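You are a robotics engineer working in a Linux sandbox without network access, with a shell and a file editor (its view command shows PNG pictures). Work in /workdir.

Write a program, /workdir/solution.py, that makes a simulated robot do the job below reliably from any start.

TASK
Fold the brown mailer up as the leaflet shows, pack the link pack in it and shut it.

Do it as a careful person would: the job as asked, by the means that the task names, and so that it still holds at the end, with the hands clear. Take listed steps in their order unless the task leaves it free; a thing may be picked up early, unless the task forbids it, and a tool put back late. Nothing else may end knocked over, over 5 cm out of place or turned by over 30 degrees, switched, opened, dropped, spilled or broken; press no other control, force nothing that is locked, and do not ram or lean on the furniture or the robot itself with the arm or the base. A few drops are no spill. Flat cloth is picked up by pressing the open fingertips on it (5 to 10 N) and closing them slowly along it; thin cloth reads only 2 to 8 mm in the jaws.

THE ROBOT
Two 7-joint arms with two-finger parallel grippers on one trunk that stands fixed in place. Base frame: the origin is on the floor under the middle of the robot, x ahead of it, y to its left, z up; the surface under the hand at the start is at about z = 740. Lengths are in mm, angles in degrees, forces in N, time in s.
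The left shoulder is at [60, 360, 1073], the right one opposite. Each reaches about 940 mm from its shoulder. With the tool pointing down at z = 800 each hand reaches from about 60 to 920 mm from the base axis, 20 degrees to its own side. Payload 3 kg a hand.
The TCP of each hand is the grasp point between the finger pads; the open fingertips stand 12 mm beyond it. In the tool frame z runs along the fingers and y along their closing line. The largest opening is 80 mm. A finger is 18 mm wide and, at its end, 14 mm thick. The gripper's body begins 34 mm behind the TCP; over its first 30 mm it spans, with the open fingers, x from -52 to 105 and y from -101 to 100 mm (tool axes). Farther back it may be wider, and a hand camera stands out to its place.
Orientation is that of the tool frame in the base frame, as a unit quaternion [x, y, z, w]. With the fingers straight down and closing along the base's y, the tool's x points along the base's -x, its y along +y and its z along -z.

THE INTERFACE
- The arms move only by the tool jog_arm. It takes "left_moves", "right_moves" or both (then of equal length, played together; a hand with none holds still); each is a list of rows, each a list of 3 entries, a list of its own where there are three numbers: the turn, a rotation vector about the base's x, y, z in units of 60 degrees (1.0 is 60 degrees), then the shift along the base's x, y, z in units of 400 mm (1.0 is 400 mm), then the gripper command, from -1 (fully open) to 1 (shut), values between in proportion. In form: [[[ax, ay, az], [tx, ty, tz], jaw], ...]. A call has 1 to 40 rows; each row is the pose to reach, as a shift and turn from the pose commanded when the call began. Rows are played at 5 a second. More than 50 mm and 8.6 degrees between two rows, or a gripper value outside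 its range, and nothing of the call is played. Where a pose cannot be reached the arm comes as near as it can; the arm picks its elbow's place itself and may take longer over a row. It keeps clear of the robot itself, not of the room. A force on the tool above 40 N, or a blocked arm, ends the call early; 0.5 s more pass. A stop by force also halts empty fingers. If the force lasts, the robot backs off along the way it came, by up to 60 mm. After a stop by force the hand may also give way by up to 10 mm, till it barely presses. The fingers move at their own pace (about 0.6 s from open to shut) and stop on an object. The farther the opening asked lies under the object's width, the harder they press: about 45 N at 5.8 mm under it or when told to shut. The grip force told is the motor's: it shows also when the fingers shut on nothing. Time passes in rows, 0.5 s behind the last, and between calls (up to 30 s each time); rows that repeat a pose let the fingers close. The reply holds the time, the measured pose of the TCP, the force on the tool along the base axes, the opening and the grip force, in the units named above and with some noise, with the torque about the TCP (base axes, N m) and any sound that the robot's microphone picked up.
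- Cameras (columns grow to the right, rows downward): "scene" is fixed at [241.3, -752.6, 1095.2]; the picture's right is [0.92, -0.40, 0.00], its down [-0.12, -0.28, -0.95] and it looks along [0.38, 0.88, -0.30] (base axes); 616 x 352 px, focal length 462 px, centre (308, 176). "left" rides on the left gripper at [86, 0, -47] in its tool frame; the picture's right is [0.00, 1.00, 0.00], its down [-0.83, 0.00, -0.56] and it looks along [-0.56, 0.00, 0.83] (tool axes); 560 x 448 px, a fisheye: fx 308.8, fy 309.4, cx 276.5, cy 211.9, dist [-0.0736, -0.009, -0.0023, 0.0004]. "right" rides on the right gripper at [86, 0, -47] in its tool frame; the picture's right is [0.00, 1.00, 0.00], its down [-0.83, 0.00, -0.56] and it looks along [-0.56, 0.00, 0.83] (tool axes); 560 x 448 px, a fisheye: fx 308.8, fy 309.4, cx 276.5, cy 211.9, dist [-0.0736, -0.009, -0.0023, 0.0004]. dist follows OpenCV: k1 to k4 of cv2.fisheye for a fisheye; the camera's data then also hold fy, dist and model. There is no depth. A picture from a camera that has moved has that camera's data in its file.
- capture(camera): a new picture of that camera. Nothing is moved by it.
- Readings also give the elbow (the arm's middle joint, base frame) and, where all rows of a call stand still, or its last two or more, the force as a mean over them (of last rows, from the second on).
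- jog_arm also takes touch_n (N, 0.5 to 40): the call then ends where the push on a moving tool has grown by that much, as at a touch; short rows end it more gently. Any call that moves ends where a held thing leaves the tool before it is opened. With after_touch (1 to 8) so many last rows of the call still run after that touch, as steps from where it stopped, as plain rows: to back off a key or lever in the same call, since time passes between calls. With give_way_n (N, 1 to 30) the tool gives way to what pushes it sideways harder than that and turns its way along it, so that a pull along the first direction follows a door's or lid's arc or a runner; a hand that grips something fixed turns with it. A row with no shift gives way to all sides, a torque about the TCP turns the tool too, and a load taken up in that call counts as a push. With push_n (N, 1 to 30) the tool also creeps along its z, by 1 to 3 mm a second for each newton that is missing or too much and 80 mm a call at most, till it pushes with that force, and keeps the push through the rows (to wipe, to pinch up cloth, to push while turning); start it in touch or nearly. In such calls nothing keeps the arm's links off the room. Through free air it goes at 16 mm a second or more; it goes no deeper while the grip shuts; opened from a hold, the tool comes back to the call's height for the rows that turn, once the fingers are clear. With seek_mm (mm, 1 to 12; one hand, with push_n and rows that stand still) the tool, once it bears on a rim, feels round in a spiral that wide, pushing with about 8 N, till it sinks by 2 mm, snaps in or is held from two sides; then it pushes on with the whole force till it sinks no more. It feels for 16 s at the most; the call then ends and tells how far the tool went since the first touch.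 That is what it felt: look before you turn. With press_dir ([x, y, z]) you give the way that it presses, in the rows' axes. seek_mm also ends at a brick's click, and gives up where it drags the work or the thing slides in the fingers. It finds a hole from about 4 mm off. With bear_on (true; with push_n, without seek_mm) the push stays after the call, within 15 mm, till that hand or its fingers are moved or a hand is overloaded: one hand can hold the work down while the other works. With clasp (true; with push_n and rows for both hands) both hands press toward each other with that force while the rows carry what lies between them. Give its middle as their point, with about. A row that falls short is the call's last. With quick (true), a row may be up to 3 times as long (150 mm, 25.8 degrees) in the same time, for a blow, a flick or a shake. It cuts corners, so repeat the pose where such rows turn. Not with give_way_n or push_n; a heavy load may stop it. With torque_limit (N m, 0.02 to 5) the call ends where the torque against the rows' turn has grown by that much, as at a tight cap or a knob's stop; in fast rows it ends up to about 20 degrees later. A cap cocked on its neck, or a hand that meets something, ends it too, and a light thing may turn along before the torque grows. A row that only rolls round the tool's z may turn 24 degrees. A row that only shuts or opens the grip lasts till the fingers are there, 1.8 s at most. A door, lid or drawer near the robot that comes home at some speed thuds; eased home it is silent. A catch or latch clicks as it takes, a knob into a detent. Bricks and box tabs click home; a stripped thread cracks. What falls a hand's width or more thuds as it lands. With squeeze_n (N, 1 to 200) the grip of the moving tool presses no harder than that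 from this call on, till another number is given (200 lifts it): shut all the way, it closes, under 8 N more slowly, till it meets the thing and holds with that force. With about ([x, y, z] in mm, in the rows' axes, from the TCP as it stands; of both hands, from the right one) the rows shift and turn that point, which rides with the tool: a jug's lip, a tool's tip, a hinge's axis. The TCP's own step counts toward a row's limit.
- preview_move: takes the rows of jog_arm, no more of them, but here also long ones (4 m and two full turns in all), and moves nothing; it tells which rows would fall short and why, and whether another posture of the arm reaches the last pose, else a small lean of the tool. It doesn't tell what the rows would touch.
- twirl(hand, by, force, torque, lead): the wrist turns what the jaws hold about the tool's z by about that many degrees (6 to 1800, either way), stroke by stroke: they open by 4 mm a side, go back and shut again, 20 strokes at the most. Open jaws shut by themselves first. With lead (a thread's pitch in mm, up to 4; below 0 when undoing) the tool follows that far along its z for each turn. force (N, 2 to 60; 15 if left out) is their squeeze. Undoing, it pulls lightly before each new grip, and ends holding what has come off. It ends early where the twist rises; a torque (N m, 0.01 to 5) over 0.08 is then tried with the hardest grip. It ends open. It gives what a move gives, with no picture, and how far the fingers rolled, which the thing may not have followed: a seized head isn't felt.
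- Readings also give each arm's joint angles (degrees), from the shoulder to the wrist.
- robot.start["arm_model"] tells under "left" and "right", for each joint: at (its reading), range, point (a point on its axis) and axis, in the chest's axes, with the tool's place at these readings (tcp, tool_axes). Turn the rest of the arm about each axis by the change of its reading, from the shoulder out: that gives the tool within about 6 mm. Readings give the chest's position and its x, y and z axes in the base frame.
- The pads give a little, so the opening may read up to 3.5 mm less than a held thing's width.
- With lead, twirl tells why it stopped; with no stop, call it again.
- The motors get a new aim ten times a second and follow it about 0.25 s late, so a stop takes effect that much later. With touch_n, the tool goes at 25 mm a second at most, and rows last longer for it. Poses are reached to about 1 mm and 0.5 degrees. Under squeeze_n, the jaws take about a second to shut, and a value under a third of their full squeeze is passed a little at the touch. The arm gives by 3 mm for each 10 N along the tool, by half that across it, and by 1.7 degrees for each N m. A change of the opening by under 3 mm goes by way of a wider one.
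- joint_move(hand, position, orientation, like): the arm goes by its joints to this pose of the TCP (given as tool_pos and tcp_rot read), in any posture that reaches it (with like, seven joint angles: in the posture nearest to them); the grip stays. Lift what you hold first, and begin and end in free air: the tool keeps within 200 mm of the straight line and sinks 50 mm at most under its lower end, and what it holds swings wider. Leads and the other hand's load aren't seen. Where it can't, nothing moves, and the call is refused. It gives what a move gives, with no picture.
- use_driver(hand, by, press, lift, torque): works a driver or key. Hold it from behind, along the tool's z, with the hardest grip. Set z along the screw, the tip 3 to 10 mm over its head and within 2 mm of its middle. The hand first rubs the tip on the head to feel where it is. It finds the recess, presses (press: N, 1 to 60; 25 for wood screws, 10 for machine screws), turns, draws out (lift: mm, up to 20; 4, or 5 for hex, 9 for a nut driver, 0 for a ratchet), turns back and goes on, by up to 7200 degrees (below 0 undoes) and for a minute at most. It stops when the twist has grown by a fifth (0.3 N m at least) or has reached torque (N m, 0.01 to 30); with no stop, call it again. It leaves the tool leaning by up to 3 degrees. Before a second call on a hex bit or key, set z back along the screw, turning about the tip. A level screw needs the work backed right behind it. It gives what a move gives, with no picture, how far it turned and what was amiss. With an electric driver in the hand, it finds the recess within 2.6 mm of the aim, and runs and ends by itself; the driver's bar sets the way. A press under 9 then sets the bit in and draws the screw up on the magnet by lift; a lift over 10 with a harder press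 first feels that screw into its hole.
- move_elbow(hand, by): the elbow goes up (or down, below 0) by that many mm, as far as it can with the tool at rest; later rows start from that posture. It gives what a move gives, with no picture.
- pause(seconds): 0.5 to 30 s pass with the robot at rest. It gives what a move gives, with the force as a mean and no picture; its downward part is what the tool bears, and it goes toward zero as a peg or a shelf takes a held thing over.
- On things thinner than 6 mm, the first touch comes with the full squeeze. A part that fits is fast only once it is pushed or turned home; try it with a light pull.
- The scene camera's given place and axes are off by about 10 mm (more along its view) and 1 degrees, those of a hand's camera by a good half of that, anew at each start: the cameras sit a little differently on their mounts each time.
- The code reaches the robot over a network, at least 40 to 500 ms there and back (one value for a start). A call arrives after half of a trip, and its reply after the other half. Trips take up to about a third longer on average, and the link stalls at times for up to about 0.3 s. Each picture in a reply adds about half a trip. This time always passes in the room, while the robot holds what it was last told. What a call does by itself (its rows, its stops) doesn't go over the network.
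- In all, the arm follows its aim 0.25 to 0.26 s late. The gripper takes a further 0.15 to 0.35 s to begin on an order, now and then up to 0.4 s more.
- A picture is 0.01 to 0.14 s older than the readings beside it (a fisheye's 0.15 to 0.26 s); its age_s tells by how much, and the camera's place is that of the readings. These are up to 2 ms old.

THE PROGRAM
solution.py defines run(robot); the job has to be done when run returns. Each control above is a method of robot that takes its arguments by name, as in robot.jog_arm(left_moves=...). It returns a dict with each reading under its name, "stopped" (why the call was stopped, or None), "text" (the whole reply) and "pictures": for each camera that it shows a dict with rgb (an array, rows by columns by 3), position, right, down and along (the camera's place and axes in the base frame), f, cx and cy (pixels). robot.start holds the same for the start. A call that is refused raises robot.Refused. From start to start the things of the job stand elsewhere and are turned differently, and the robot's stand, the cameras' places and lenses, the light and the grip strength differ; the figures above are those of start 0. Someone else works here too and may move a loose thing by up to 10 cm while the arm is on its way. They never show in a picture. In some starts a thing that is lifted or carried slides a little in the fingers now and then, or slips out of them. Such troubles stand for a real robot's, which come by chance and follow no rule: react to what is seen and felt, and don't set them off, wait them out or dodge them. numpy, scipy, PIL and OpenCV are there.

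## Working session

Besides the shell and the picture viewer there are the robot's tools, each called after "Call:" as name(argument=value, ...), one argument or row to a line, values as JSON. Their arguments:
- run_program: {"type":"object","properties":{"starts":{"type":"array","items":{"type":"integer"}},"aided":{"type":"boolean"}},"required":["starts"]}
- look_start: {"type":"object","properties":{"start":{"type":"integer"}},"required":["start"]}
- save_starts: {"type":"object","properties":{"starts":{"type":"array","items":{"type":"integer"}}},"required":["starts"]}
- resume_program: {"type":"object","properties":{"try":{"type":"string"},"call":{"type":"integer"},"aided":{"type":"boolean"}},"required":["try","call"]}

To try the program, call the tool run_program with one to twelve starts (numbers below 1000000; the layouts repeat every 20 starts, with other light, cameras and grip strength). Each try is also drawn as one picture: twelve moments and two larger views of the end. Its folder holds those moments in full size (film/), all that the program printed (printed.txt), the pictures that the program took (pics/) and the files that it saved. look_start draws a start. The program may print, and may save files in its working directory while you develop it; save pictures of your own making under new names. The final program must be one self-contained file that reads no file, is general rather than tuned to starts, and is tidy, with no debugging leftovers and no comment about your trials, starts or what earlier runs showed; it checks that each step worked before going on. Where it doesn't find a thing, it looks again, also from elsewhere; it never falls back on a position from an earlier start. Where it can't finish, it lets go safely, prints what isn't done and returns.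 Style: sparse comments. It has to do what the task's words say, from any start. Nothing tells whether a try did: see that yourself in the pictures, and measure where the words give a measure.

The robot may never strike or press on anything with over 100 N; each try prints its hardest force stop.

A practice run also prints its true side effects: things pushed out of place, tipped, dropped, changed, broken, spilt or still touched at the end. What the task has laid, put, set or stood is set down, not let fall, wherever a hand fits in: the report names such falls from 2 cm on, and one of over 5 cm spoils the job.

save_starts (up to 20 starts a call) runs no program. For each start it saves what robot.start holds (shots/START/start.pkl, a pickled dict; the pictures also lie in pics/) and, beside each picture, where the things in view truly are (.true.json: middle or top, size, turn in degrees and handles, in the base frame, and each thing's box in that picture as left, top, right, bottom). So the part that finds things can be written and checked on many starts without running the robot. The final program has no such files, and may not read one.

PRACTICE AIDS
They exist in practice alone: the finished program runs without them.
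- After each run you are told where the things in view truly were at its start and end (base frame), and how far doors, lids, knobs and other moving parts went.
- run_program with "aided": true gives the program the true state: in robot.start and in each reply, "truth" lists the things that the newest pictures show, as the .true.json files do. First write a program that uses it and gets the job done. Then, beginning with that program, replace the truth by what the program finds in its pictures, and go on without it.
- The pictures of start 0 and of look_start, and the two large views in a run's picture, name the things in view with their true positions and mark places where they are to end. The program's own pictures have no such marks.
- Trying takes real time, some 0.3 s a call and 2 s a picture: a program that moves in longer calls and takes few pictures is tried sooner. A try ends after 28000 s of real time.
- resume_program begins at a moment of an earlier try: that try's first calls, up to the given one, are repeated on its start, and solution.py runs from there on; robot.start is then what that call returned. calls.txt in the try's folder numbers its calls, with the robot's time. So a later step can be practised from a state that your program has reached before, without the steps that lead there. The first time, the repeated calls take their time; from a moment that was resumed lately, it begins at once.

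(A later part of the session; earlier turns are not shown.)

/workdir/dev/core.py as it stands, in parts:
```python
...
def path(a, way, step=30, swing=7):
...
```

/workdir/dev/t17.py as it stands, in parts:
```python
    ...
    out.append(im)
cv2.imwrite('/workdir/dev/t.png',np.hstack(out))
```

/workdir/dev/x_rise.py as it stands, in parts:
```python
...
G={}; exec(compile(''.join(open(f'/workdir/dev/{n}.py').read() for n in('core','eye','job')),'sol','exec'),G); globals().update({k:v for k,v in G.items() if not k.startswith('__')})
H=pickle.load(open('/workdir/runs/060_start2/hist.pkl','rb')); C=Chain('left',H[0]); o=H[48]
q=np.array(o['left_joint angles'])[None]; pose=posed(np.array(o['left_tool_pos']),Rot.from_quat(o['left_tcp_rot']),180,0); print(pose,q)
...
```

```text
truly, at the end (base frame, mm): brown mailer inside top [483.0, -73.0, 743.0], turned -90.0 degrees; brown mailer right wall top middle [479.0, -153.0, 789.0], turned to 94.5 degrees (shut 90.0, open 0.0); brown mailer right outer wall middle [479.0, -156.0, 766.0], turned to 89.4 degrees (shut 90.0, open 0.0); brown mailer right front ear middle [447.0, -153.0, 766.0], turned to 89.4 degrees (shut 90.0, open 0.0); brown mailer right lid wing middle [479.0, -145.0, 770.0], turned to 90.3 degrees (shut 90.0, open 0.0); brown mailer right inner wall middle [479.0, -149.0, 766.0], turned to 84.6 degrees (shut 90.0, open 0.0); brown mailer lid middle [480.0, -73.0, 787.0], turned to 91.3 degrees (shut 90.0, open 0.0); brown mailer left wall top middle [480.0, 7.0, 789.0], turned to 90.6 degrees (shut 90.0, open 0.0); brown mailer front wall middle [426.0, -72.0, 765.0], turned to 85.1 degrees (shut 90.0, open 0.0); brown mailer tuck flap middle [430.0, -73.0, 764.0], turned to 88.0 degrees (shut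 90.0, open 0.0); brown mailer left outer wall middle [480.0, 11.0, 766.0], turned to 89.4 degrees (shut 90.0, open 0.0); brown mailer left front ear middle [449.0, 7.0, 766.0], turned to 89.4 degrees (shut 90.0, open 0.0); brown mailer left inner wall middle [480.0, 3.0, 766.0], turned to 88.5 degrees (shut 90.0, open 0.0); brown mailer left lid wing middle [480.0, -1.0, 770.0], turned to 89.0 degrees (shut 90.0, open 0.0); brown mailer back wall middle [530.0, -73.0, 766.0], turned to 91.3 degrees (shut 90.0, open 0.0)
truly, parts that move: brown mailer lid turns from 90 (shut) to 0 (open) degrees: -0 at the start, -83.7 to 91.4 on the way, 91.3 at the end; brown mailer tuck flap turns from 90 (shut) to 0 (open) degrees: -0 at the start, -0 to 107.8 on the way, 88 at the end; brown mailer right lid wing turns from 90 (shut) to 0 (open) degrees: 0 at the start, 0 to 163.3 on the way, 90.3 at the end; brown mailer back wall turns from 90 (shut) to 0 (open) degrees: -0 at the start, -0 to 156.3 on the way, 91.3 at the end; brown mailer left lid wing turns from 90 (shut) to 0 (open) degrees: 0 at the start, 0 to 161.9 on the way, 89 at the end; brown mailer right back ear turns from 90 (shut) to 0 (open) degrees: 0 at the start, -56 to 172 on the way, 89.4 at the end; brown mailer left back ear turns from 90 (shut) to 0 (open) degrees: 0 at the start, -56 to 172 on the way, 89.4 at the end; brown mailer right outer wall turns from 90 (shut) to 0 (open) degrees: -0 at the start, -0 to 90.5 on the way, 89.4 at the end

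start 106: the program ran to its end; ended at 741 s after 353 calls; force stops 1, the hardest at 40 N; side effects: none; picture: runs/064_start106/film.png
truly, at the start (base frame, mm): brown mailer middle [472.0, -36.0, 741.0], turned -135.0 degrees; link pack middle [579.0, 200.0, 755.0], turned -85.0 degrees; brown mailer inside top [474.0, -39.0, 743.0], turned -135.0 degrees; brown mailer right lid wing middle [515.0, -205.0, 741.0], turned to 0.0 degrees (shut 90.0, open 0.0); brown mailer tuck flap middle [626.0, -191.0, 741.0], turned to -0.0 degrees (shut 90.0, open 0.0); brown mailer lid middle [577.0, -142.0, 741.0], turned to -0.0 degrees (shut 90.0, open 0.0); brown mailer right back ear middle [452.0, -160.0, 741.0], turned to 0.0 degrees (shut 90.0, open 0.0); brown mailer back wall middle [525.0, -89.0, 741.0], turned to -0.0 degrees (shut 90.0, open 0.0); brown mailer right outer wall middle [395.0, -112.0, 741.0], turned to -0.0 degrees (shut 90.0, open 0.0); brown mailer right wall top middle [376.0, -131.0, 741.0], turned to -0.0 degrees (shut 90.0, open 0.0); brown mailer left lid wing middle [641.0, -80.0, 741.0], turned to 0.0 degrees (shut 90.0, open 0.0); brown mailer right inner wall middle [357.0, -150.0, 741.0], turned to 0.0 degrees (shut 90.0, open 0.0); brown mailer left back ear middle [596.0, -16.0, 741.0], turned to 0.0 degrees (shut 90.0, open 0.0); leaflet middle [840.0, -117.0, 873.0], turned -71.0 degrees; brown mailer right front ear middle [347.0, -55.0, 741.0], turned to -0.0 degrees (shut 90.0, open 0.0); brown mailer left inner wall middle [586.0, 78.0, 741.0], turned to 0.0 degrees (shut 90.0, open 0.0)
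truly, at the end (base frame, mm): brown mailer inside top [469.0, -70.0, 743.0], turned -90.0 degrees; brown mailer right wall top middle [465.0, -150.0, 789.0], turned to 95.1 degrees (shut 90.0, open 0.0); brown mailer right outer wall middle [465.0, -154.0, 766.0], turned to 89.4 degrees (shut 90.0, open 0.0); brown mailer right front ear middle [434.0, -150.0, 766.0], turned to 89.4 degrees (shut 90.0, open 0.0); brown mailer right lid wing middle [465.0, -141.0, 770.0], turned to 92.4 degrees (shut 90.0, open 0.0); brown mailer right inner wall middle [465.0, -146.0, 766.0], turned to 84.0 degrees (shut 90.0, open 0.0); brown mailer left wall top middle [464.0, 10.0, 790.0], turned to 87.1 degrees (shut 90.0, open 0.0); brown mailer lid middle [465.0, -70.0, 787.0], turned to 91.0 degrees (shut 90.0, open 0.0); brown mailer left outer wall middle [464.0, 14.0, 766.0], turned to 89.4 degrees (shut 90.0, open 0.0); brown mailer left front ear middle [433.0, 10.0, 766.0], turned to 89.4 degrees (shut 90.0, open 0.0); brown mailer tuck flap middle [416.0, -70.0, 765.0], turned to 88.4 degrees (shut 90.0, open 0.0); brown mailer front wall middle [411.0, -70.0, 765.0], turned to 85.3 degrees (shut 90.0, open 0.0); brown mailer left inner wall middle [464.0, 6.0, 767.0], turned to 92.1 degrees (shut 90.0, open 0.0); brown mailer left lid wing middle [464.0, 1.0, 770.0], turned to 91.8 degrees (shut 90.0, open 0.0); brown mailer back wall middle [516.0, -70.0, 766.0], turned to 91.6 degrees (shut 90.0, open 0.0)
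truly, parts that move: brown mailer right lid wing turns from 90 (shut) to 0 (open) degrees: 0 at the start, 0 to 165.8 on the way, 92.4 at the end; brown mailer tuck flap turns from 90 (shut) to 0 (open) degrees: -0 at the start, -0.9 to 109.4 on the way, 88.4 at the end; brown mailer lid turns from 90 (shut) to 0 (open) degrees: -0 at the start, -82.8 to 91 on the way, 91 at the end; brown mailer right back ear turns from 90 (shut) to 0 (open) degrees: 0 at the start, -48.2 to 172 on the way, 89.4 at the end; brown mailer back wall turns from 90 (shut) to 0 (open) degrees: -0 at the start, -0 to 154.1 on the way, 91.6 at the end; brown mailer right outer wall turns from 90 (shut) to 0 (open) degrees: -0 at the start, -0 to 90.5 on the way, 89.4 at the end; brown mailer right wall top turns from 90 (shut) to 0 (open) degrees: -0 at the start, -0.4 to 98 on the way, 95.1 at the end; brown mailer left lid wing turns from 90 (shut) to 0 (open) degrees: 0 at the start, 0 to 164.9 on the way, 91.8 at the end

start 107: the program ran to its end; ended at 813 s after 359 calls; force stops 0; side effects: none; picture: runs/064_start107/film.png
truly, at the start (base frame, mm): brown mailer middle [560.0, 84.0, 741.0], turned -148.0 degrees; link pack middle [510.0, 269.0, 755.0], turned 15.0 degrees; brown mailer inside top [562.0, 80.0, 743.0], turned -148.0 degrees; brown mailer right lid wing middle [565.0, -91.0, 741.0], turned to 0.0 degrees (shut 90.0, open 0.0); brown mailer lid middle [640.0, -42.0, 741.0], turned to -0.0 degrees (shut 90.0, open 0.0); brown mailer tuck flap middle [677.0, -102.0, 741.0], turned to -0.0 degrees (shut 90.0, open 0.0); brown mailer right back ear middle [513.0, -34.0, 741.0], turned to 0.0 degrees (shut 90.0, open 0.0); brown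 mailer back wall middle [600.0, 20.0, 741.0], turned to -0.0 degrees (shut 90.0, open 0.0); brown mailer right outer wall middle [469.0, 26.0, 741.0], turned to -0.0 degrees (shut 90.0, open 0.0); brown mailer left lid wing middle [716.0, 4.0, 741.0], turned to 0.0 degrees (shut 90.0, open 0.0); brown mailer right wall top middle [446.0, 11.0, 741.0], turned to -0.0 degrees (shut 90.0, open 0.0); brown mailer right inner wall middle [423.0, -3.0, 741.0], turned to 0.0 degrees (shut 90.0, open 0.0); brown mailer left back ear middle [685.0, 76.0, 741.0], turned to 0.0 degrees (shut 90.0, open 0.0); brown mailer right front ear middle [434.0, 91.0, 741.0], turned to -0.0 degrees (shut 90.0, open 0.0); brown mailer left outer wall middle [650.0, 141.0, 741.0], turned to -0.0 degrees (shut 90.0, open 0.0); brown mailer front wall middle [519.0, 147.0, 741.0], turned to 0.0 degrees (shut 90.0, open 0.0)
truly, at the end (base frame, mm): brown mailer inside top [482.0, -76.0, 743.0], turned -89.0 degrees; brown mailer right wall top middle [480.0, -156.0, 789.0], turned to 94.9 degrees (shut 90.0, open 0.0); brown mailer right front ear middle [448.0, -156.0, 766.0], turned to 89.4 degrees (shut 90.0, open 0.0); brown mailer right outer wall middle [480.0, -159.0, 766.0], turned to 89.4 degrees (shut 90.0, open 0.0); brown mailer right lid wing middle [479.0, -148.0, 770.0], turned to 89.4 degrees (shut 90.0, open 0.0); brown mailer right inner wall middle [480.0, -152.0, 766.0], turned to 84.2 degrees (shut 90.0, open 0.0); brown mailer lid middle [479.0, -76.0, 787.0], turned to 91.1 degrees (shut 90.0, open 0.0); brown mailer left wall top middle [477.0, 5.0, 789.0], turned to 90.7 degrees (shut 90.0, open 0.0); brown mailer front wall middle [425.0, -77.0, 765.0], turned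 to 85.2 degrees (shut 90.0, open 0.0); brown mailer tuck flap middle [429.0, -77.0, 765.0], turned to 88.3 degrees (shut 90.0, open 0.0); brown mailer left outer wall middle [477.0, 8.0, 766.0], turned to 89.4 degrees (shut 90.0, open 0.0); brown mailer left front ear middle [445.0, 4.0, 766.0], turned to 89.4 degrees (shut 90.0, open 0.0); brown mailer back wall middle [529.0, -75.0, 766.0], turned to 91.5 degrees (shut 90.0, open 0.0); brown mailer left inner wall middle [477.0, 1.0, 766.0], turned to 88.5 degrees (shut 90.0, open 0.0); brown mailer left lid wing middle [477.0, -3.0, 770.0], turned to 88.8 degrees (shut 90.0, open 0.0)
truly, parts that move: brown mailer right lid wing turns from 90 (shut) to 0 (open) degrees: 0 at the start, -0.2 to 160.4 on the way, 89.4 at the end; brown mailer lid turns from 90 (shut) to 0 (open) degrees: -0 at the start, -81.2 to 91.1 on the way, 91.1 at the end; brown mailer tuck flap turns from 90 (shut) to 0 (open) degrees: -0 at the start, -0.7 to 108.2 on the way, 88.3 at the end; brown mailer right back ear turns from 90 (shut) to 0 (open) degrees: 0 at the start, -49.9 to 172 on the way, 89.4 at the end; brown mailer back wall turns from 90 (shut) to 0 (open) degrees: -0 at the start, -0 to 154.4 on the way, 91.5 at the end; brown mailer right outer wall turns from 90 (shut) to 0 (open) degrees: -0 at the start, -0 to 90.3 on the way, 89.4 at the end; brown mailer left lid wing turns from 90 (shut) to 0 (open) degrees: 0 at the start, 0 to 159.2 on the way, 88.8 at the end; brown mailer right wall top turns from 90 (shut) to 0 (open) degrees: -0 at the start, -0.5 to 98.4 on the way, 94.9 at the end

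start 108: the program ran to its end; ended at 698 s after 356 calls; force stops 0; side effects: none; picture: runs/064_start108/film.png
truly, at the start (base frame, mm): brown mailer middle [411.0, -36.0, 741.0], turned 32.0 degrees; link pack middle [449.0, 352.0, 755.0], turned -164.0 degrees; brown mailer inside top [409.0, -32.0, 743.0], turned 32.0 degrees; brown mailer front wall middle [451.0, -99.0, 741.0], turned to 0.0 degrees (shut 90.0, open 0.0); brown mailer right front ear middle [537.0, -44.0, 741.0], turned to -0.0 degrees (shut 90.0, open 0.0); brown mailer right outer wall middle [502.0, 22.0, 741.0], turned to -0.0 degrees (shut 90.0, open 0.0); brown mailer right wall top middle [525.0, 36.0, 741.0], turned to -0.0 degrees (shut 90.0, open 0.0); brown mailer left front ear middle [364.0, -153.0, 741.0], turned to -0.0 degrees (shut 90.0, open 0.0); brown mailer right inner wall middle [548.0, 51.0, 741.0], turned to 0.0 degrees (shut 90.0, open 0.0); brown mailer back wall middle [371.0, 28.0, 741.0], turned to -0.0 degrees (shut 90.0, open 0.0); brown mailer right back ear middle [458.0, 82.0, 741.0], turned to 0.0 degrees (shut 90.0, open 0.0); brown mailer left outer wall middle [320.0, -93.0, 741.0], turned to -0.0 degrees (shut 90.0, open 0.0); brown mailer left wall top middle [297.0, -108.0, 741.0], turned to -0.0 degrees (shut 90.0, open 0.0); brown mailer left back ear middle [285.0, -27.0, 741.0], turned to 0.0 degrees (shut 90.0, open 0.0); brown mailer left inner wall middle [275.0, -122.0, 741.0], turned to 0.0 degrees (shut 90.0, open 0.0); leaflet middle [753.0, -2.0, 873.0], turned -105.0 degrees
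truly, at the end (base frame, mm): brown mailer inside top [397.0, -73.0, 743.0], turned -89.0 degrees; brown mailer right wall top middle [394.0, -153.0, 789.0], turned to 94.9 degrees (shut 90.0, open 0.0); brown mailer right outer wall middle [394.0, -156.0, 766.0], turned to 89.4 degrees (shut 90.0, open 0.0); brown mailer right lid wing middle [393.0, -145.0, 770.0], turned to 88.6 degrees (shut 90.0, open 0.0); brown mailer right inner wall middle [394.0, -149.0, 766.0], turned to 84.2 degrees (shut 90.0, open 0.0); brown mailer right front ear middle [362.0, -153.0, 766.0], turned to 89.4 degrees (shut 90.0, open 0.0); brown mailer lid middle [393.0, -73.0, 787.0], turned to 91.0 degrees (shut 90.0, open 0.0); brown mailer left wall top middle [392.0, 8.0, 790.0], turned to 90.5 degrees (shut 90.0, open 0.0); brown mailer back wall middle [443.0, -72.0, 766.0], turned to 91.6 degrees (shut 90.0, open 0.0); brown mailer left outer wall middle [392.0, 11.0, 766.0], turned to 89.4 degrees (shut 90.0, open 0.0); brown mailer left inner wall middle [392.0, 4.0, 766.0], turned to 88.7 degrees (shut 90.0, open 0.0); brown mailer left lid wing middle [392.0, 0.0, 770.0], turned to 88.6 degrees (shut 90.0, open 0.0); brown mailer tuck flap middle [344.0, -73.0, 764.0], turned to 88.3 degrees (shut 90.0, open 0.0); brown mailer left front ear middle [360.0, 7.0, 766.0], turned to 89.4 degrees (shut 90.0, open 0.0); brown mailer front wall middle [339.0, -73.0, 765.0], turned to 85.2 degrees (shut 90.0, open 0.0)
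truly, parts that move: brown mailer front wall turns from 90 (shut) to 0 (open) degrees: 0 at the start, 0 to 153.3 on the way, 85.2 at the end; brown mailer right front ear turns from 90 (shut) to 0 (open) degrees: -0 at the start, -53.6 to 167 on the way, 89.4 at the end; brown mailer right outer wall turns from 90 (shut) to 0 (open) degrees: -0 at the start, -0 to 90.5 on the way, 89.4 at the end; brown mailer right wall top turns from 90 (shut) to 0 (open) degrees: -0 at the start, -0.3 to 98.6 on the way, 94.9 at the end; brown mailer left front ear turns from 90 (shut) to 0 (open) degrees: -0 at the start, -53.6 to 171.2 on the way, 89.4 at the end; brown mailer right inner wall turns from 90 (shut) to 0 (open) degrees: 0 at the start, 0 to 107.7 on the way, 84.2 at the end; brown mailer back wall turns from 90 (shut) to 0 (open) degrees: -0 at the start, -0 to 156.2 on the way, 91.6 at the end; brown mailer right back ear turns from 90 (shut) to 0 (open) degrees: 0 at the start, -56.2 to 164.1 on the way, 89.4 at the end

start 109: the program ran to its end; ended at 669 s after 347 calls; force stops 0; side effects: none; picture: runs/064_start109/film.png
truly, at the start (base frame, mm): brown mailer middle [422.0, -45.0, 741.0], turned 169.0 degrees; link pack middle [577.0, 206.0, 755.0], turned -28.0 degrees; brown mailer inside top [422.0, -49.0, 743.0], turned 169.0 degrees; brown mailer left lid wing middle [480.0, -210.0, 741.0], turned to 0.0 degrees (shut 90.0, open 0.0); brown mailer left back ear middle [508.0, -138.0, 741.0], turned to 0.0 degrees (shut 90.0, open 0.0); brown mailer lid middle [393.0, -192.0, 741.0], turned to -0.0 degrees (shut 90.0, open 0.0); brown mailer tuck flap middle [379.0, -261.0, 741.0], turned to -0.0 degrees (shut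 90.0, open 0.0); leaflet middle [786.0, -165.0, 873.0], turned -99.0 degrees; brown mailer back wall middle [408.0, -119.0, 741.0], turned to -0.0 degrees (shut 90.0, open 0.0); brown mailer left wall top middle [555.0, -72.0, 741.0], turned to -0.0 degrees (shut 90.0, open 0.0); brown mailer left inner wall middle [581.0, -77.0, 741.0], turned to -0.0 degrees (shut 90.0, open 0.0); brown mailer left outer wall middle [528.0, -66.0, 741.0], turned to -0.0 degrees (shut 90.0, open 0.0); brown mailer front wall middle [437.0, 29.0, 741.0], turned to 0.0 degrees (shut 90.0, open 0.0); brown mailer right front ear middle [337.0, 47.0, 741.0], turned to -0.0 degrees (shut 90.0, open 0.0); brown mailer left front ear middle [537.0, 8.0, 741.0], turned to -0.0 degrees (shut 90.0, open 0.0); brown mailer right lid wing middle [306.0, -176.0, 741.0], turned to 0.0 degrees (shut 90.0, open 0.0)
truly, at the end (base frame, mm): brown mailer inside top [453.0, -73.0, 743.0], turned -90.0 degrees; brown mailer right wall top middle [449.0, -153.0, 789.0], turned to 95.0 degrees (shut 90.0, open 0.0); brown mailer right outer wall middle [449.0, -157.0, 766.0], turned to 89.4 degrees (shut 90.0, open 0.0); brown mailer right front ear middle [417.0, -153.0, 766.0], turned to 89.4 degrees (shut 90.0, open 0.0); brown mailer right lid wing middle [449.0, -145.0, 770.0], turned to 91.4 degrees (shut 90.0, open 0.0); brown mailer right inner wall middle [449.0, -149.0, 766.0], turned to 84.1 degrees (shut 90.0, open 0.0); brown mailer lid middle [449.0, -73.0, 787.0], turned to 91.0 degrees (shut 90.0, open 0.0); brown mailer left wall top middle [448.0, 7.0, 790.0], turned to 90.3 degrees (shut 90.0, open 0.0); brown mailer left outer wall middle [448.0, 11.0, 766.0], turned to 89.4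 degrees (shut 90.0, open 0.0); brown mailer tuck flap middle [400.0, -73.0, 764.0], turned to 88.3 degrees (shut 90.0, open 0.0); brown mailer front wall middle [395.0, -73.0, 765.0], turned to 85.2 degrees (shut 90.0, open 0.0); brown mailer back wall middle [499.0, -73.0, 766.0], turned to 91.6 degrees (shut 90.0, open 0.0); brown mailer left front ear middle [417.0, 7.0, 766.0], turned to 89.4 degrees (shut 90.0, open 0.0); brown mailer left inner wall middle [448.0, 3.0, 766.0], turned to 88.8 degrees (shut 90.0, open 0.0); brown mailer left lid wing middle [448.0, -1.0, 770.0], turned to 88.6 degrees (shut 90.0, open 0.0); leaflet middle [786.0, -165.0, 873.0], turned -99.0 degrees
truly, parts that move: brown mailer left lid wing turns from 90 (shut) to 0 (open) degrees: 0 at the start, 0 to 157.5 on the way, 88.6 at the end; brown mailer left back ear turns from 90 (shut) to 0 (open) degrees: 0 at the start, -44.1 to 172 on the way, 89.4 at the end; brown mailer lid turns from 90 (shut) to 0 (open) degrees: -0 at the start, -84.4 to 91 on the way, 91 at the end; brown mailer tuck flap turns from 90 (shut) to 0 (open) degrees: -0 at the start, -0.8 to 107.8 on the way, 88.3 at the end; brown mailer back wall turns from 90 (shut) to 0 (open) degrees: -0 at the start, -0 to 153.2 on the way, 91.6 at the end; brown mailer left wall top turns from 90 (shut) to 0 (open) degrees: -0 at the start, -0.5 to 98.1 on the way, 90.3 at the end; brown mailer left inner wall turns from 90 (shut) to 0 (open) degrees: -0 at the start, -0 to 108 on the way, 88.8 at the end; brown mailer left outer wall turns from 90 (shut) to 0 (open) degrees: -0 at the start, -0 to 90 on the way, 89.4 at the end
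```

```bash
cd /workdir; cat runs/064_*/printed.txt | head; ls runs/064_start100/film | tail -4; ls runs/064_start100/pics/*.png | tail -9; cat > dev/proof.py <<'E'
import sys,glob,cv2,numpy as np,os
rows=[]
for run in sorted(glob.glob('/workdir/runs/'+sys.argv[1]+'*')):
    L=sorted(glob.glob(run+'/pics/*left*.png')); R=sorted(glob.glob(run+'/pics/*right*.png'))
    a=cv2.imread(L[-3])[40:400,60:500]; F=sorted(glob.glob(run+'/film/*')); b=cv2.imread([f for f in F if 'scene' in f or True][11]); b=b[b.shape[0]//3:,b.shape[1]//4:]
    im=np.hstack([cv2.resize(a,(196,160)),cv2.resize(b,(316,160))]); im=np.clip(im*(150/np.percentile(im,85)),0,255).astype(np.uint8)
    cv2.putText(im,os.path.basename(run)[4:],(3,14),0,.5,(0,255,255),1); rows.append(im)
while len(rows)%2: rows.append(rows[0]*0)
cv2.imwrite('/workdir/dev/t.png',np.vstack([np.hstack(rows[i:i+2]) for i in range(0,len(rows),2)]))
E
python3 dev/proof.py 064
```

```text
08_371s.png
09_459s.png
10_597s.png
11_714s.png
runs/064_start100/pics/374_left.png
runs/064_start100/pics/380_left.png
runs/064_start100/pics/386_left.png
runs/064_start100/pics/387_left.png
runs/064_start100/pics/388_right.png
runs/064_start100/pics/392_left.png
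runs/064_start100/pics/393_right.png
runs/064_start100/pics/406_left.png
runs/064_start100/pics/407_right.png
```

View /workdir/dev/t.png

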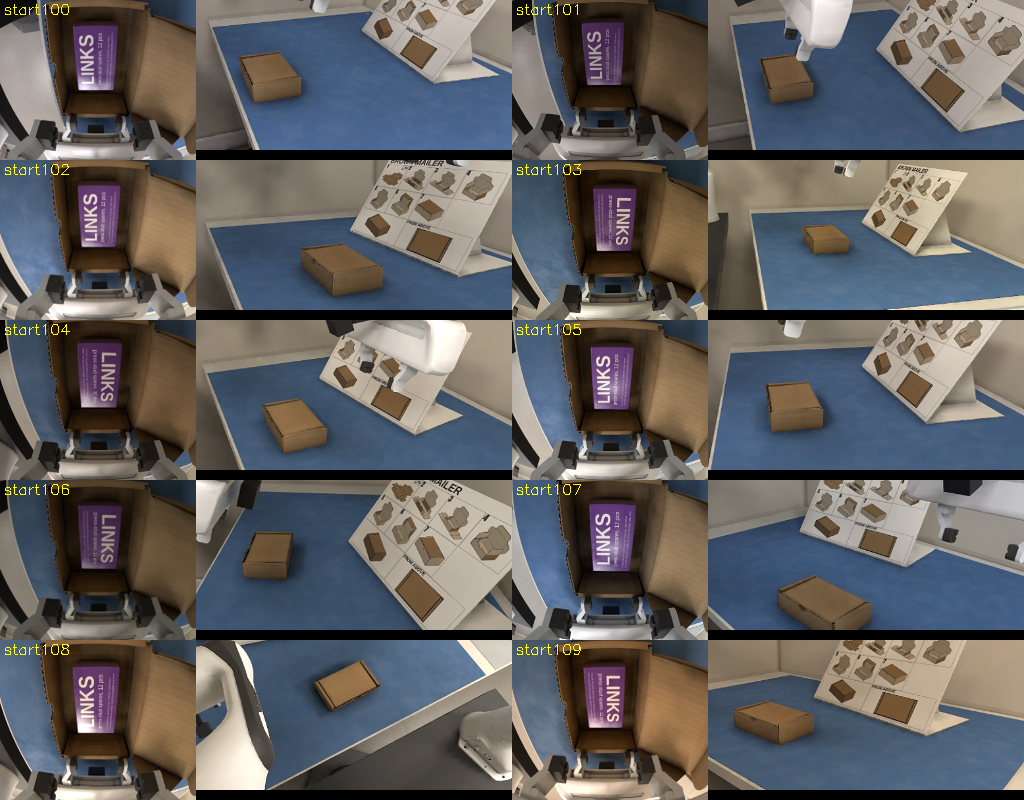

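```bash
cd /workdir && md5sum solution.py dev/v064/* && wc -l solution.py && ls && ls dev
```

```text
f8c31c9f849443aa04fd195cef3bd6c3  solution.py
b8ba4a60f7c60e780653cde802cfd61f  dev/v064/core.py
dd155d83f34056882d67e33db8783477  dev/v064/eye.py
8048e390889a2bd54405666895853d64  dev/v064/job.py
f8c31c9f849443aa04fd195cef3bd6c3  dev/v064/solution.py
1264 solution.py
__pycache__
clr
dev
ev
fs
lg
lk
lq
lr
mk
mkd
mont
pics
pz
runs
shots
sm
solution.py
start0
view
a.png
cam.py
chk.py
core.py
dbg.py
dry.py
eye.py
handview.py
job.py
lay.py
layouts.pkl
model.py
near.py
old
ov0.png
ov1.png
overview.py
plans.py
play.py
proof.py
t.png
t17.py
t18.py
t2.png
v051
v053
v059
v064
v1.py
x_inj.py
x_inj2.py
x_rise.py
x_seat.py
```

Call:
run_program(
  starts=[110,111,112,113,114,115,116,117,118,119],
  aided=false,
)

```text
start 110: the program ran to its end; ended at 724 s after 358 calls; force stops 0; side effects: none; picture: runs/065_start110/film.png
truly, at the start (base frame, mm): brown mailer middle [456.0, 94.0, 741.0], turned 178.0 degrees; link pack middle [365.0, 436.0, 755.0], turned -133.0 degrees; brown mailer inside top [455.0, 90.0, 743.0], turned 178.0 degrees; leaflet middle [768.0, 120.0, 873.0], turned -101.0 degrees; brown mailer left back ear middle [555.0, 17.0, 741.0], turned to 0.0 degrees (shut 90.0, open 0.0); brown mailer left wall top middle [590.0, 90.0, 741.0], turned to -0.0 degrees (shut 90.0, open 0.0); brown mailer left inner wall middle [617.0, 89.0, 741.0], turned to 0.0 degrees (shut 90.0, open 0.0); brown mailer left outer wall middle [563.0, 91.0, 741.0], turned to -0.0 degrees (shut 90.0, open 0.0); brown mailer left lid wing middle [540.0, -60.0, 741.0], turned to 0.0 degrees (shut 90.0, open 0.0); brown mailer back wall middle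 [453.0, 18.0, 741.0], turned to -0.0 degrees (shut 90.0, open 0.0); brown mailer left front ear middle [560.0, 165.0, 741.0], turned to -0.0 degrees (shut 90.0, open 0.0); brown mailer lid middle [451.0, -56.0, 741.0], turned to -0.0 degrees (shut 90.0, open 0.0); brown mailer tuck flap middle [449.0, -126.0, 741.0], turned to -0.0 degrees (shut 90.0, open 0.0); brown mailer front wall middle [458.0, 169.0, 741.0], turned to 0.0 degrees (shut 90.0, open 0.0); brown mailer right lid wing middle [362.0, -54.0, 741.0], turned to 0.0 degrees (shut 90.0, open 0.0); brown mailer right back ear middle [352.0, 22.0, 741.0], turned to 0.0 degrees (shut 90.0, open 0.0)
truly, at the end (base frame, mm): brown mailer inside top [426.0, -73.0, 743.0], turned -90.0 degrees; brown mailer right wall top middle [422.0, -154.0, 789.0], turned to 95.1 degrees (shut 90.0, open 0.0); brown mailer right outer wall middle [422.0, -157.0, 766.0], turned to 89.4 degrees (shut 90.0, open 0.0); brown mailer right inner wall middle [422.0, -150.0, 766.0], turned to 84.0 degrees (shut 90.0, open 0.0); brown mailer right lid wing middle [422.0, -144.0, 770.0], turned to 93.7 degrees (shut 90.0, open 0.0); brown mailer right front ear middle [391.0, -153.0, 766.0], turned to 89.4 degrees (shut 90.0, open 0.0); brown mailer lid middle [423.0, -73.0, 787.0], turned to 91.0 degrees (shut 90.0, open 0.0); brown mailer left wall top middle [422.0, 7.0, 790.0], turned to 88.1 degrees (shut 90.0, open 0.0); brown mailer back wall middle [473.0, -73.0, 766.0], turned to 91.6 degrees (shut 90.0, open 0.0); brown mailer left outer wall middle [422.0, 10.0, 766.0], turned to 89.4 degrees (shut 90.0, open 0.0); brown mailer tuck flap middle [373.0, -73.0, 764.0], turned to 88.4 degrees (shut 90.0, open 0.0); brown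 mailer front wall middle [369.0, -73.0, 765.0], turned to 85.3 degrees (shut 90.0, open 0.0); brown mailer left inner wall middle [422.0, 3.0, 767.0], turned to 91.0 degrees (shut 90.0, open 0.0); brown mailer left front ear middle [391.0, 7.0, 766.0], turned to 89.4 degrees (shut 90.0, open 0.0); brown mailer left lid wing middle [422.0, -1.0, 770.0], turned to 88.6 degrees (shut 90.0, open 0.0); leaflet middle [768.0, 120.0, 873.0], turned -101.0 degrees
truly, parts that move: brown mailer left back ear turns from 90 (shut) to 0 (open) degrees: 0 at the start, -54.7 to 172 on the way, 89.4 at the end; brown mailer left wall top turns from 90 (shut) to 0 (open) degrees: -0 at the start, -0.4 to 98.6 on the way, 88.1 at the end; brown mailer left inner wall turns from 90 (shut) to 0 (open) degrees: 0 at the start, 0 to 109.1 on the way, 91 at the end; brown mailer left outer wall turns from 90 (shut) to 0 (open) degrees: -0 at the start, -0 to 90.4 on the way, 89.4 at the end; brown mailer left lid wing turns from 90 (shut) to 0 (open) degrees: 0 at the start, -1.2 to 159.9 on the way, 88.6 at the end; brown mailer back wall turns from 90 (shut) to 0 (open) degrees: -0 at the start, -0 to 155.7 on the way, 91.6 at the end; brown mailer left front ear turns from 90 (shut) to 0 (open) degrees: -0 at the start, -59.2 to 165.3 on the way, 89.4 at the end; brown mailer lid turns from 90 (shut) to 0 (open) degrees: -0 at the start, -82.6 to 91 on the way, 91 at the end

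start 111: the program ran to its end; ended at 731 s after 358 calls; force stops 0; side effects: none; picture: runs/065_start111/film.png
truly, at the start (base frame, mm): brown mailer middle [415.0, -59.0, 741.0], turned -107.0 degrees; link pack middle [398.0, 172.0, 755.0], turned 110.0 degrees; brown mailer inside top [419.0, -60.0, 743.0], turned -107.0 degrees; brown mailer left inner wall middle [462.0, 95.0, 741.0], turned to 0.0 degrees (shut 90.0, open 0.0); brown mailer left wall top middle [454.0, 70.0, 741.0], turned to -0.0 degrees (shut 90.0, open 0.0); brown mailer right lid wing middle [533.0, -188.0, 741.0], turned to 0.0 degrees (shut 90.0, open 0.0); brown mailer left outer wall middle [446.0, 44.0, 741.0], turned to -0.0 degrees (shut 90.0, open 0.0); brown mailer right back ear middle [456.0, -178.0, 741.0], turned to 0.0 degrees (shut 90.0, open 0.0); brown mailer lid middle [558.0, -103.0, 741.0], turned to -0.0 degrees (shut 90.0, open 0.0); brown mailer left back ear middle [516.0, 17.0, 741.0], turned to 0.0 degrees (shut 90.0, open 0.0); brown mailer left front ear middle [374.0, 60.0, 741.0], turned to -0.0 degrees (shut 90.0, open 0.0); brown mailer back wall middle [487.0, -81.0, 741.0], turned to -0.0 degrees (shut 90.0, open 0.0); brown mailer tuck flap middle [625.0, -123.0, 741.0], turned to -0.0 degrees (shut 90.0, open 0.0); brown mailer right outer wall middle [383.0, -162.0, 741.0], turned to -0.0 degrees (shut 90.0, open 0.0); brown mailer right wall top middle [375.0, -188.0, 741.0], turned to -0.0 degrees (shut 90.0, open 0.0); brown mailer left lid wing middle [585.0, -18.0, 741.0], turned to 0.0 degrees (shut 90.0, open 0.0)
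truly, at the end (base frame, mm): brown mailer inside top [469.0, -90.0, 743.0], turned -91.0 degrees; brown mailer right wall top middle [464.0, -170.0, 789.0], turned to 95.0 degrees (shut 90.0, open 0.0); brown mailer right outer wall middle [464.0, -173.0, 766.0], turned to 89.4 degrees (shut 90.0, open 0.0); brown mailer right front ear middle [432.0, -170.0, 766.0], turned to 89.4 degrees (shut 90.0, open 0.0); brown mailer right lid wing middle [464.0, -162.0, 770.0], turned to 90.3 degrees (shut 90.0, open 0.0); brown mailer right inner wall middle [464.0, -166.0, 766.0], turned to 84.1 degrees (shut 90.0, open 0.0); brown mailer lid middle [465.0, -90.0, 787.0], turned to 91.0 degrees (shut 90.0, open 0.0); brown mailer tuck flap middle [416.0, -89.0, 765.0], turned to 88.4 degrees (shut 90.0, open 0.0); brown mailer front wall middle [411.0, -89.0, 765.0], turned to 85.2 degrees (shut 90.0, open 0.0); brown mailer back wall middle [516.0, -91.0, 766.0], turned to 91.6 degrees (shut 90.0, open 0.0); brown mailer left wall top middle [466.0, -10.0, 790.0], turned to 89.7 degrees (shut 90.0, open 0.0); brown mailer left outer wall middle [466.0, -6.0, 766.0], turned to 89.4 degrees (shut 90.0, open 0.0); brown mailer left front ear middle [434.0, -9.0, 766.0], turned to 89.4 degrees (shut 90.0, open 0.0); brown mailer left inner wall middle [466.0, -13.0, 766.0], turned to 89.5 degrees (shut 90.0, open 0.0); brown mailer left lid wing middle [466.0, -17.0, 770.0], turned to 88.6 degrees (shut 90.0, open 0.0)
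truly, parts that move: brown mailer left inner wall turns from 90 (shut) to 0 (open) degrees: 0 at the start, 0 to 108.9 on the way, 89.5 at the end; brown mailer left wall top turns from 90 (shut) to 0 (open) degrees: -0 at the start, -0.4 to 98.9 on the way, 89.7 at the end; brown mailer right lid wing turns from 90 (shut) to 0 (open) degrees: 0 at the start, 0 to 161.5 on the way, 90.3 at the end; brown mailer left outer wall turns from 90 (shut) to 0 (open) degrees: -0 at the start, -0 to 90.4 on the way, 89.4 at the end; brown mailer right back ear turns from 90 (shut) to 0 (open) degrees: 0 at the start, -46.7 to 170.6 on the way, 89.4 at the end; brown mailer lid turns from 90 (shut) to 0 (open) degrees: -0 at the start, -81.6 to 91 on the way, 91 at the end; brown mailer left back ear turns from 90 (shut) to 0 (open) degrees: 0 at the start, -46.7 to 166.1 on the way, 89.4 at the end; brown mailer left front ear turns from 90 (shut) to 0 (open) degrees: -0 at the start, -60.8 to 161.8 on the way, 89.4 at the end

start 112: the program ran to its end; ended at 796 s after 380 calls; force stops 0; side effects: none; picture: runs/065_start112/film.png
truly, at the start (base frame, mm): brown mailer middle [515.0, -56.0, 741.0], turned 48.0 degrees; link pack middle [620.0, 176.0, 755.0], turned -64.0 degrees; brown mailer inside top [512.0, -53.0, 743.0], turned 48.0 degrees; brown mailer left front ear middle [503.0, -181.0, 741.0], turned to -0.0 degrees (shut 90.0, open 0.0); brown mailer right lid wing middle [462.0, 111.0, 741.0], turned to 0.0 degrees (shut 90.0, open 0.0); brown mailer front wall middle [572.0, -106.0, 741.0], turned to 0.0 degrees (shut 90.0, open 0.0); brown mailer right back ear middle [528.0, 70.0, 741.0], turned to 0.0 degrees (shut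 90.0, open 0.0); brown mailer tuck flap middle [351.0, 90.0, 741.0], turned to -0.0 degrees (shut 90.0, open 0.0); leaflet middle [857.0, -159.0, 873.0], turned -91.0 degrees; brown mailer left wall top middle [426.0, -157.0, 741.0], turned to 0.0 degrees (shut 90.0, open 0.0); brown mailer left outer wall middle [444.0, -136.0, 741.0], turned to -0.0 degrees (shut 90.0, open 0.0); brown mailer left inner wall middle [408.0, -177.0, 741.0], turned to 0.0 degrees (shut 90.0, open 0.0); brown mailer lid middle [404.0, 43.0, 741.0], turned to -0.0 degrees (shut 90.0, open 0.0); brown mailer right inner wall middle [622.0, 65.0, 741.0], turned to -0.0 degrees (shut 90.0, open 0.0); brown mailer right wall top middle [605.0, 45.0, 741.0], turned to -0.0 degrees (shut 90.0, open 0.0); brown mailer back wall middle [459.0, -6.0, 741.0], turned to -0.0 degrees (shut 90.0, open 0.0)
truly, at the end (base frame, mm): brown mailer inside top [474.0, -82.0, 743.0], turned -89.0 degrees; brown mailer right wall top middle [471.0, -163.0, 789.0], turned to 95.1 degrees (shut 90.0, open 0.0); brown mailer right outer wall middle [471.0, -166.0, 766.0], turned to 89.4 degrees (shut 90.0, open 0.0); brown mailer right front ear middle [440.0, -163.0, 766.0], turned to 89.4 degrees (shut 90.0, open 0.0); brown mailer right lid wing middle [471.0, -154.0, 770.0], turned to 90.9 degrees (shut 90.0, open 0.0); brown mailer right inner wall middle [471.0, -159.0, 766.0], turned to 84.1 degrees (shut 90.0, open 0.0); brown mailer lid middle [471.0, -82.0, 787.0], turned to 90.9 degrees (shut 90.0, open 0.0); brown mailer front wall middle [417.0, -83.0, 765.0], turned to 85.3 degrees (shut 90.0, open 0.0); brown mailer tuck flap middle [421.0, -83.0, 765.0], turned to 88.4 degrees (shut 90.0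, open 0.0); brown mailer left wall top middle [469.0, -2.0, 790.0], turned to 90.4 degrees (shut 90.0, open 0.0); brown mailer back wall middle [521.0, -82.0, 766.0], turned to 91.6 degrees (shut 90.0, open 0.0); brown mailer left outer wall middle [469.0, 1.0, 766.0], turned to 89.4 degrees (shut 90.0, open 0.0); brown mailer left front ear middle [438.0, -3.0, 766.0], turned to 89.4 degrees (shut 90.0, open 0.0); brown mailer left inner wall middle [469.0, -6.0, 766.0], turned to 88.8 degrees (shut 90.0, open 0.0); brown mailer left lid wing middle [469.0, -10.0, 770.0], turned to 89.4 degrees (shut 90.0, open 0.0)
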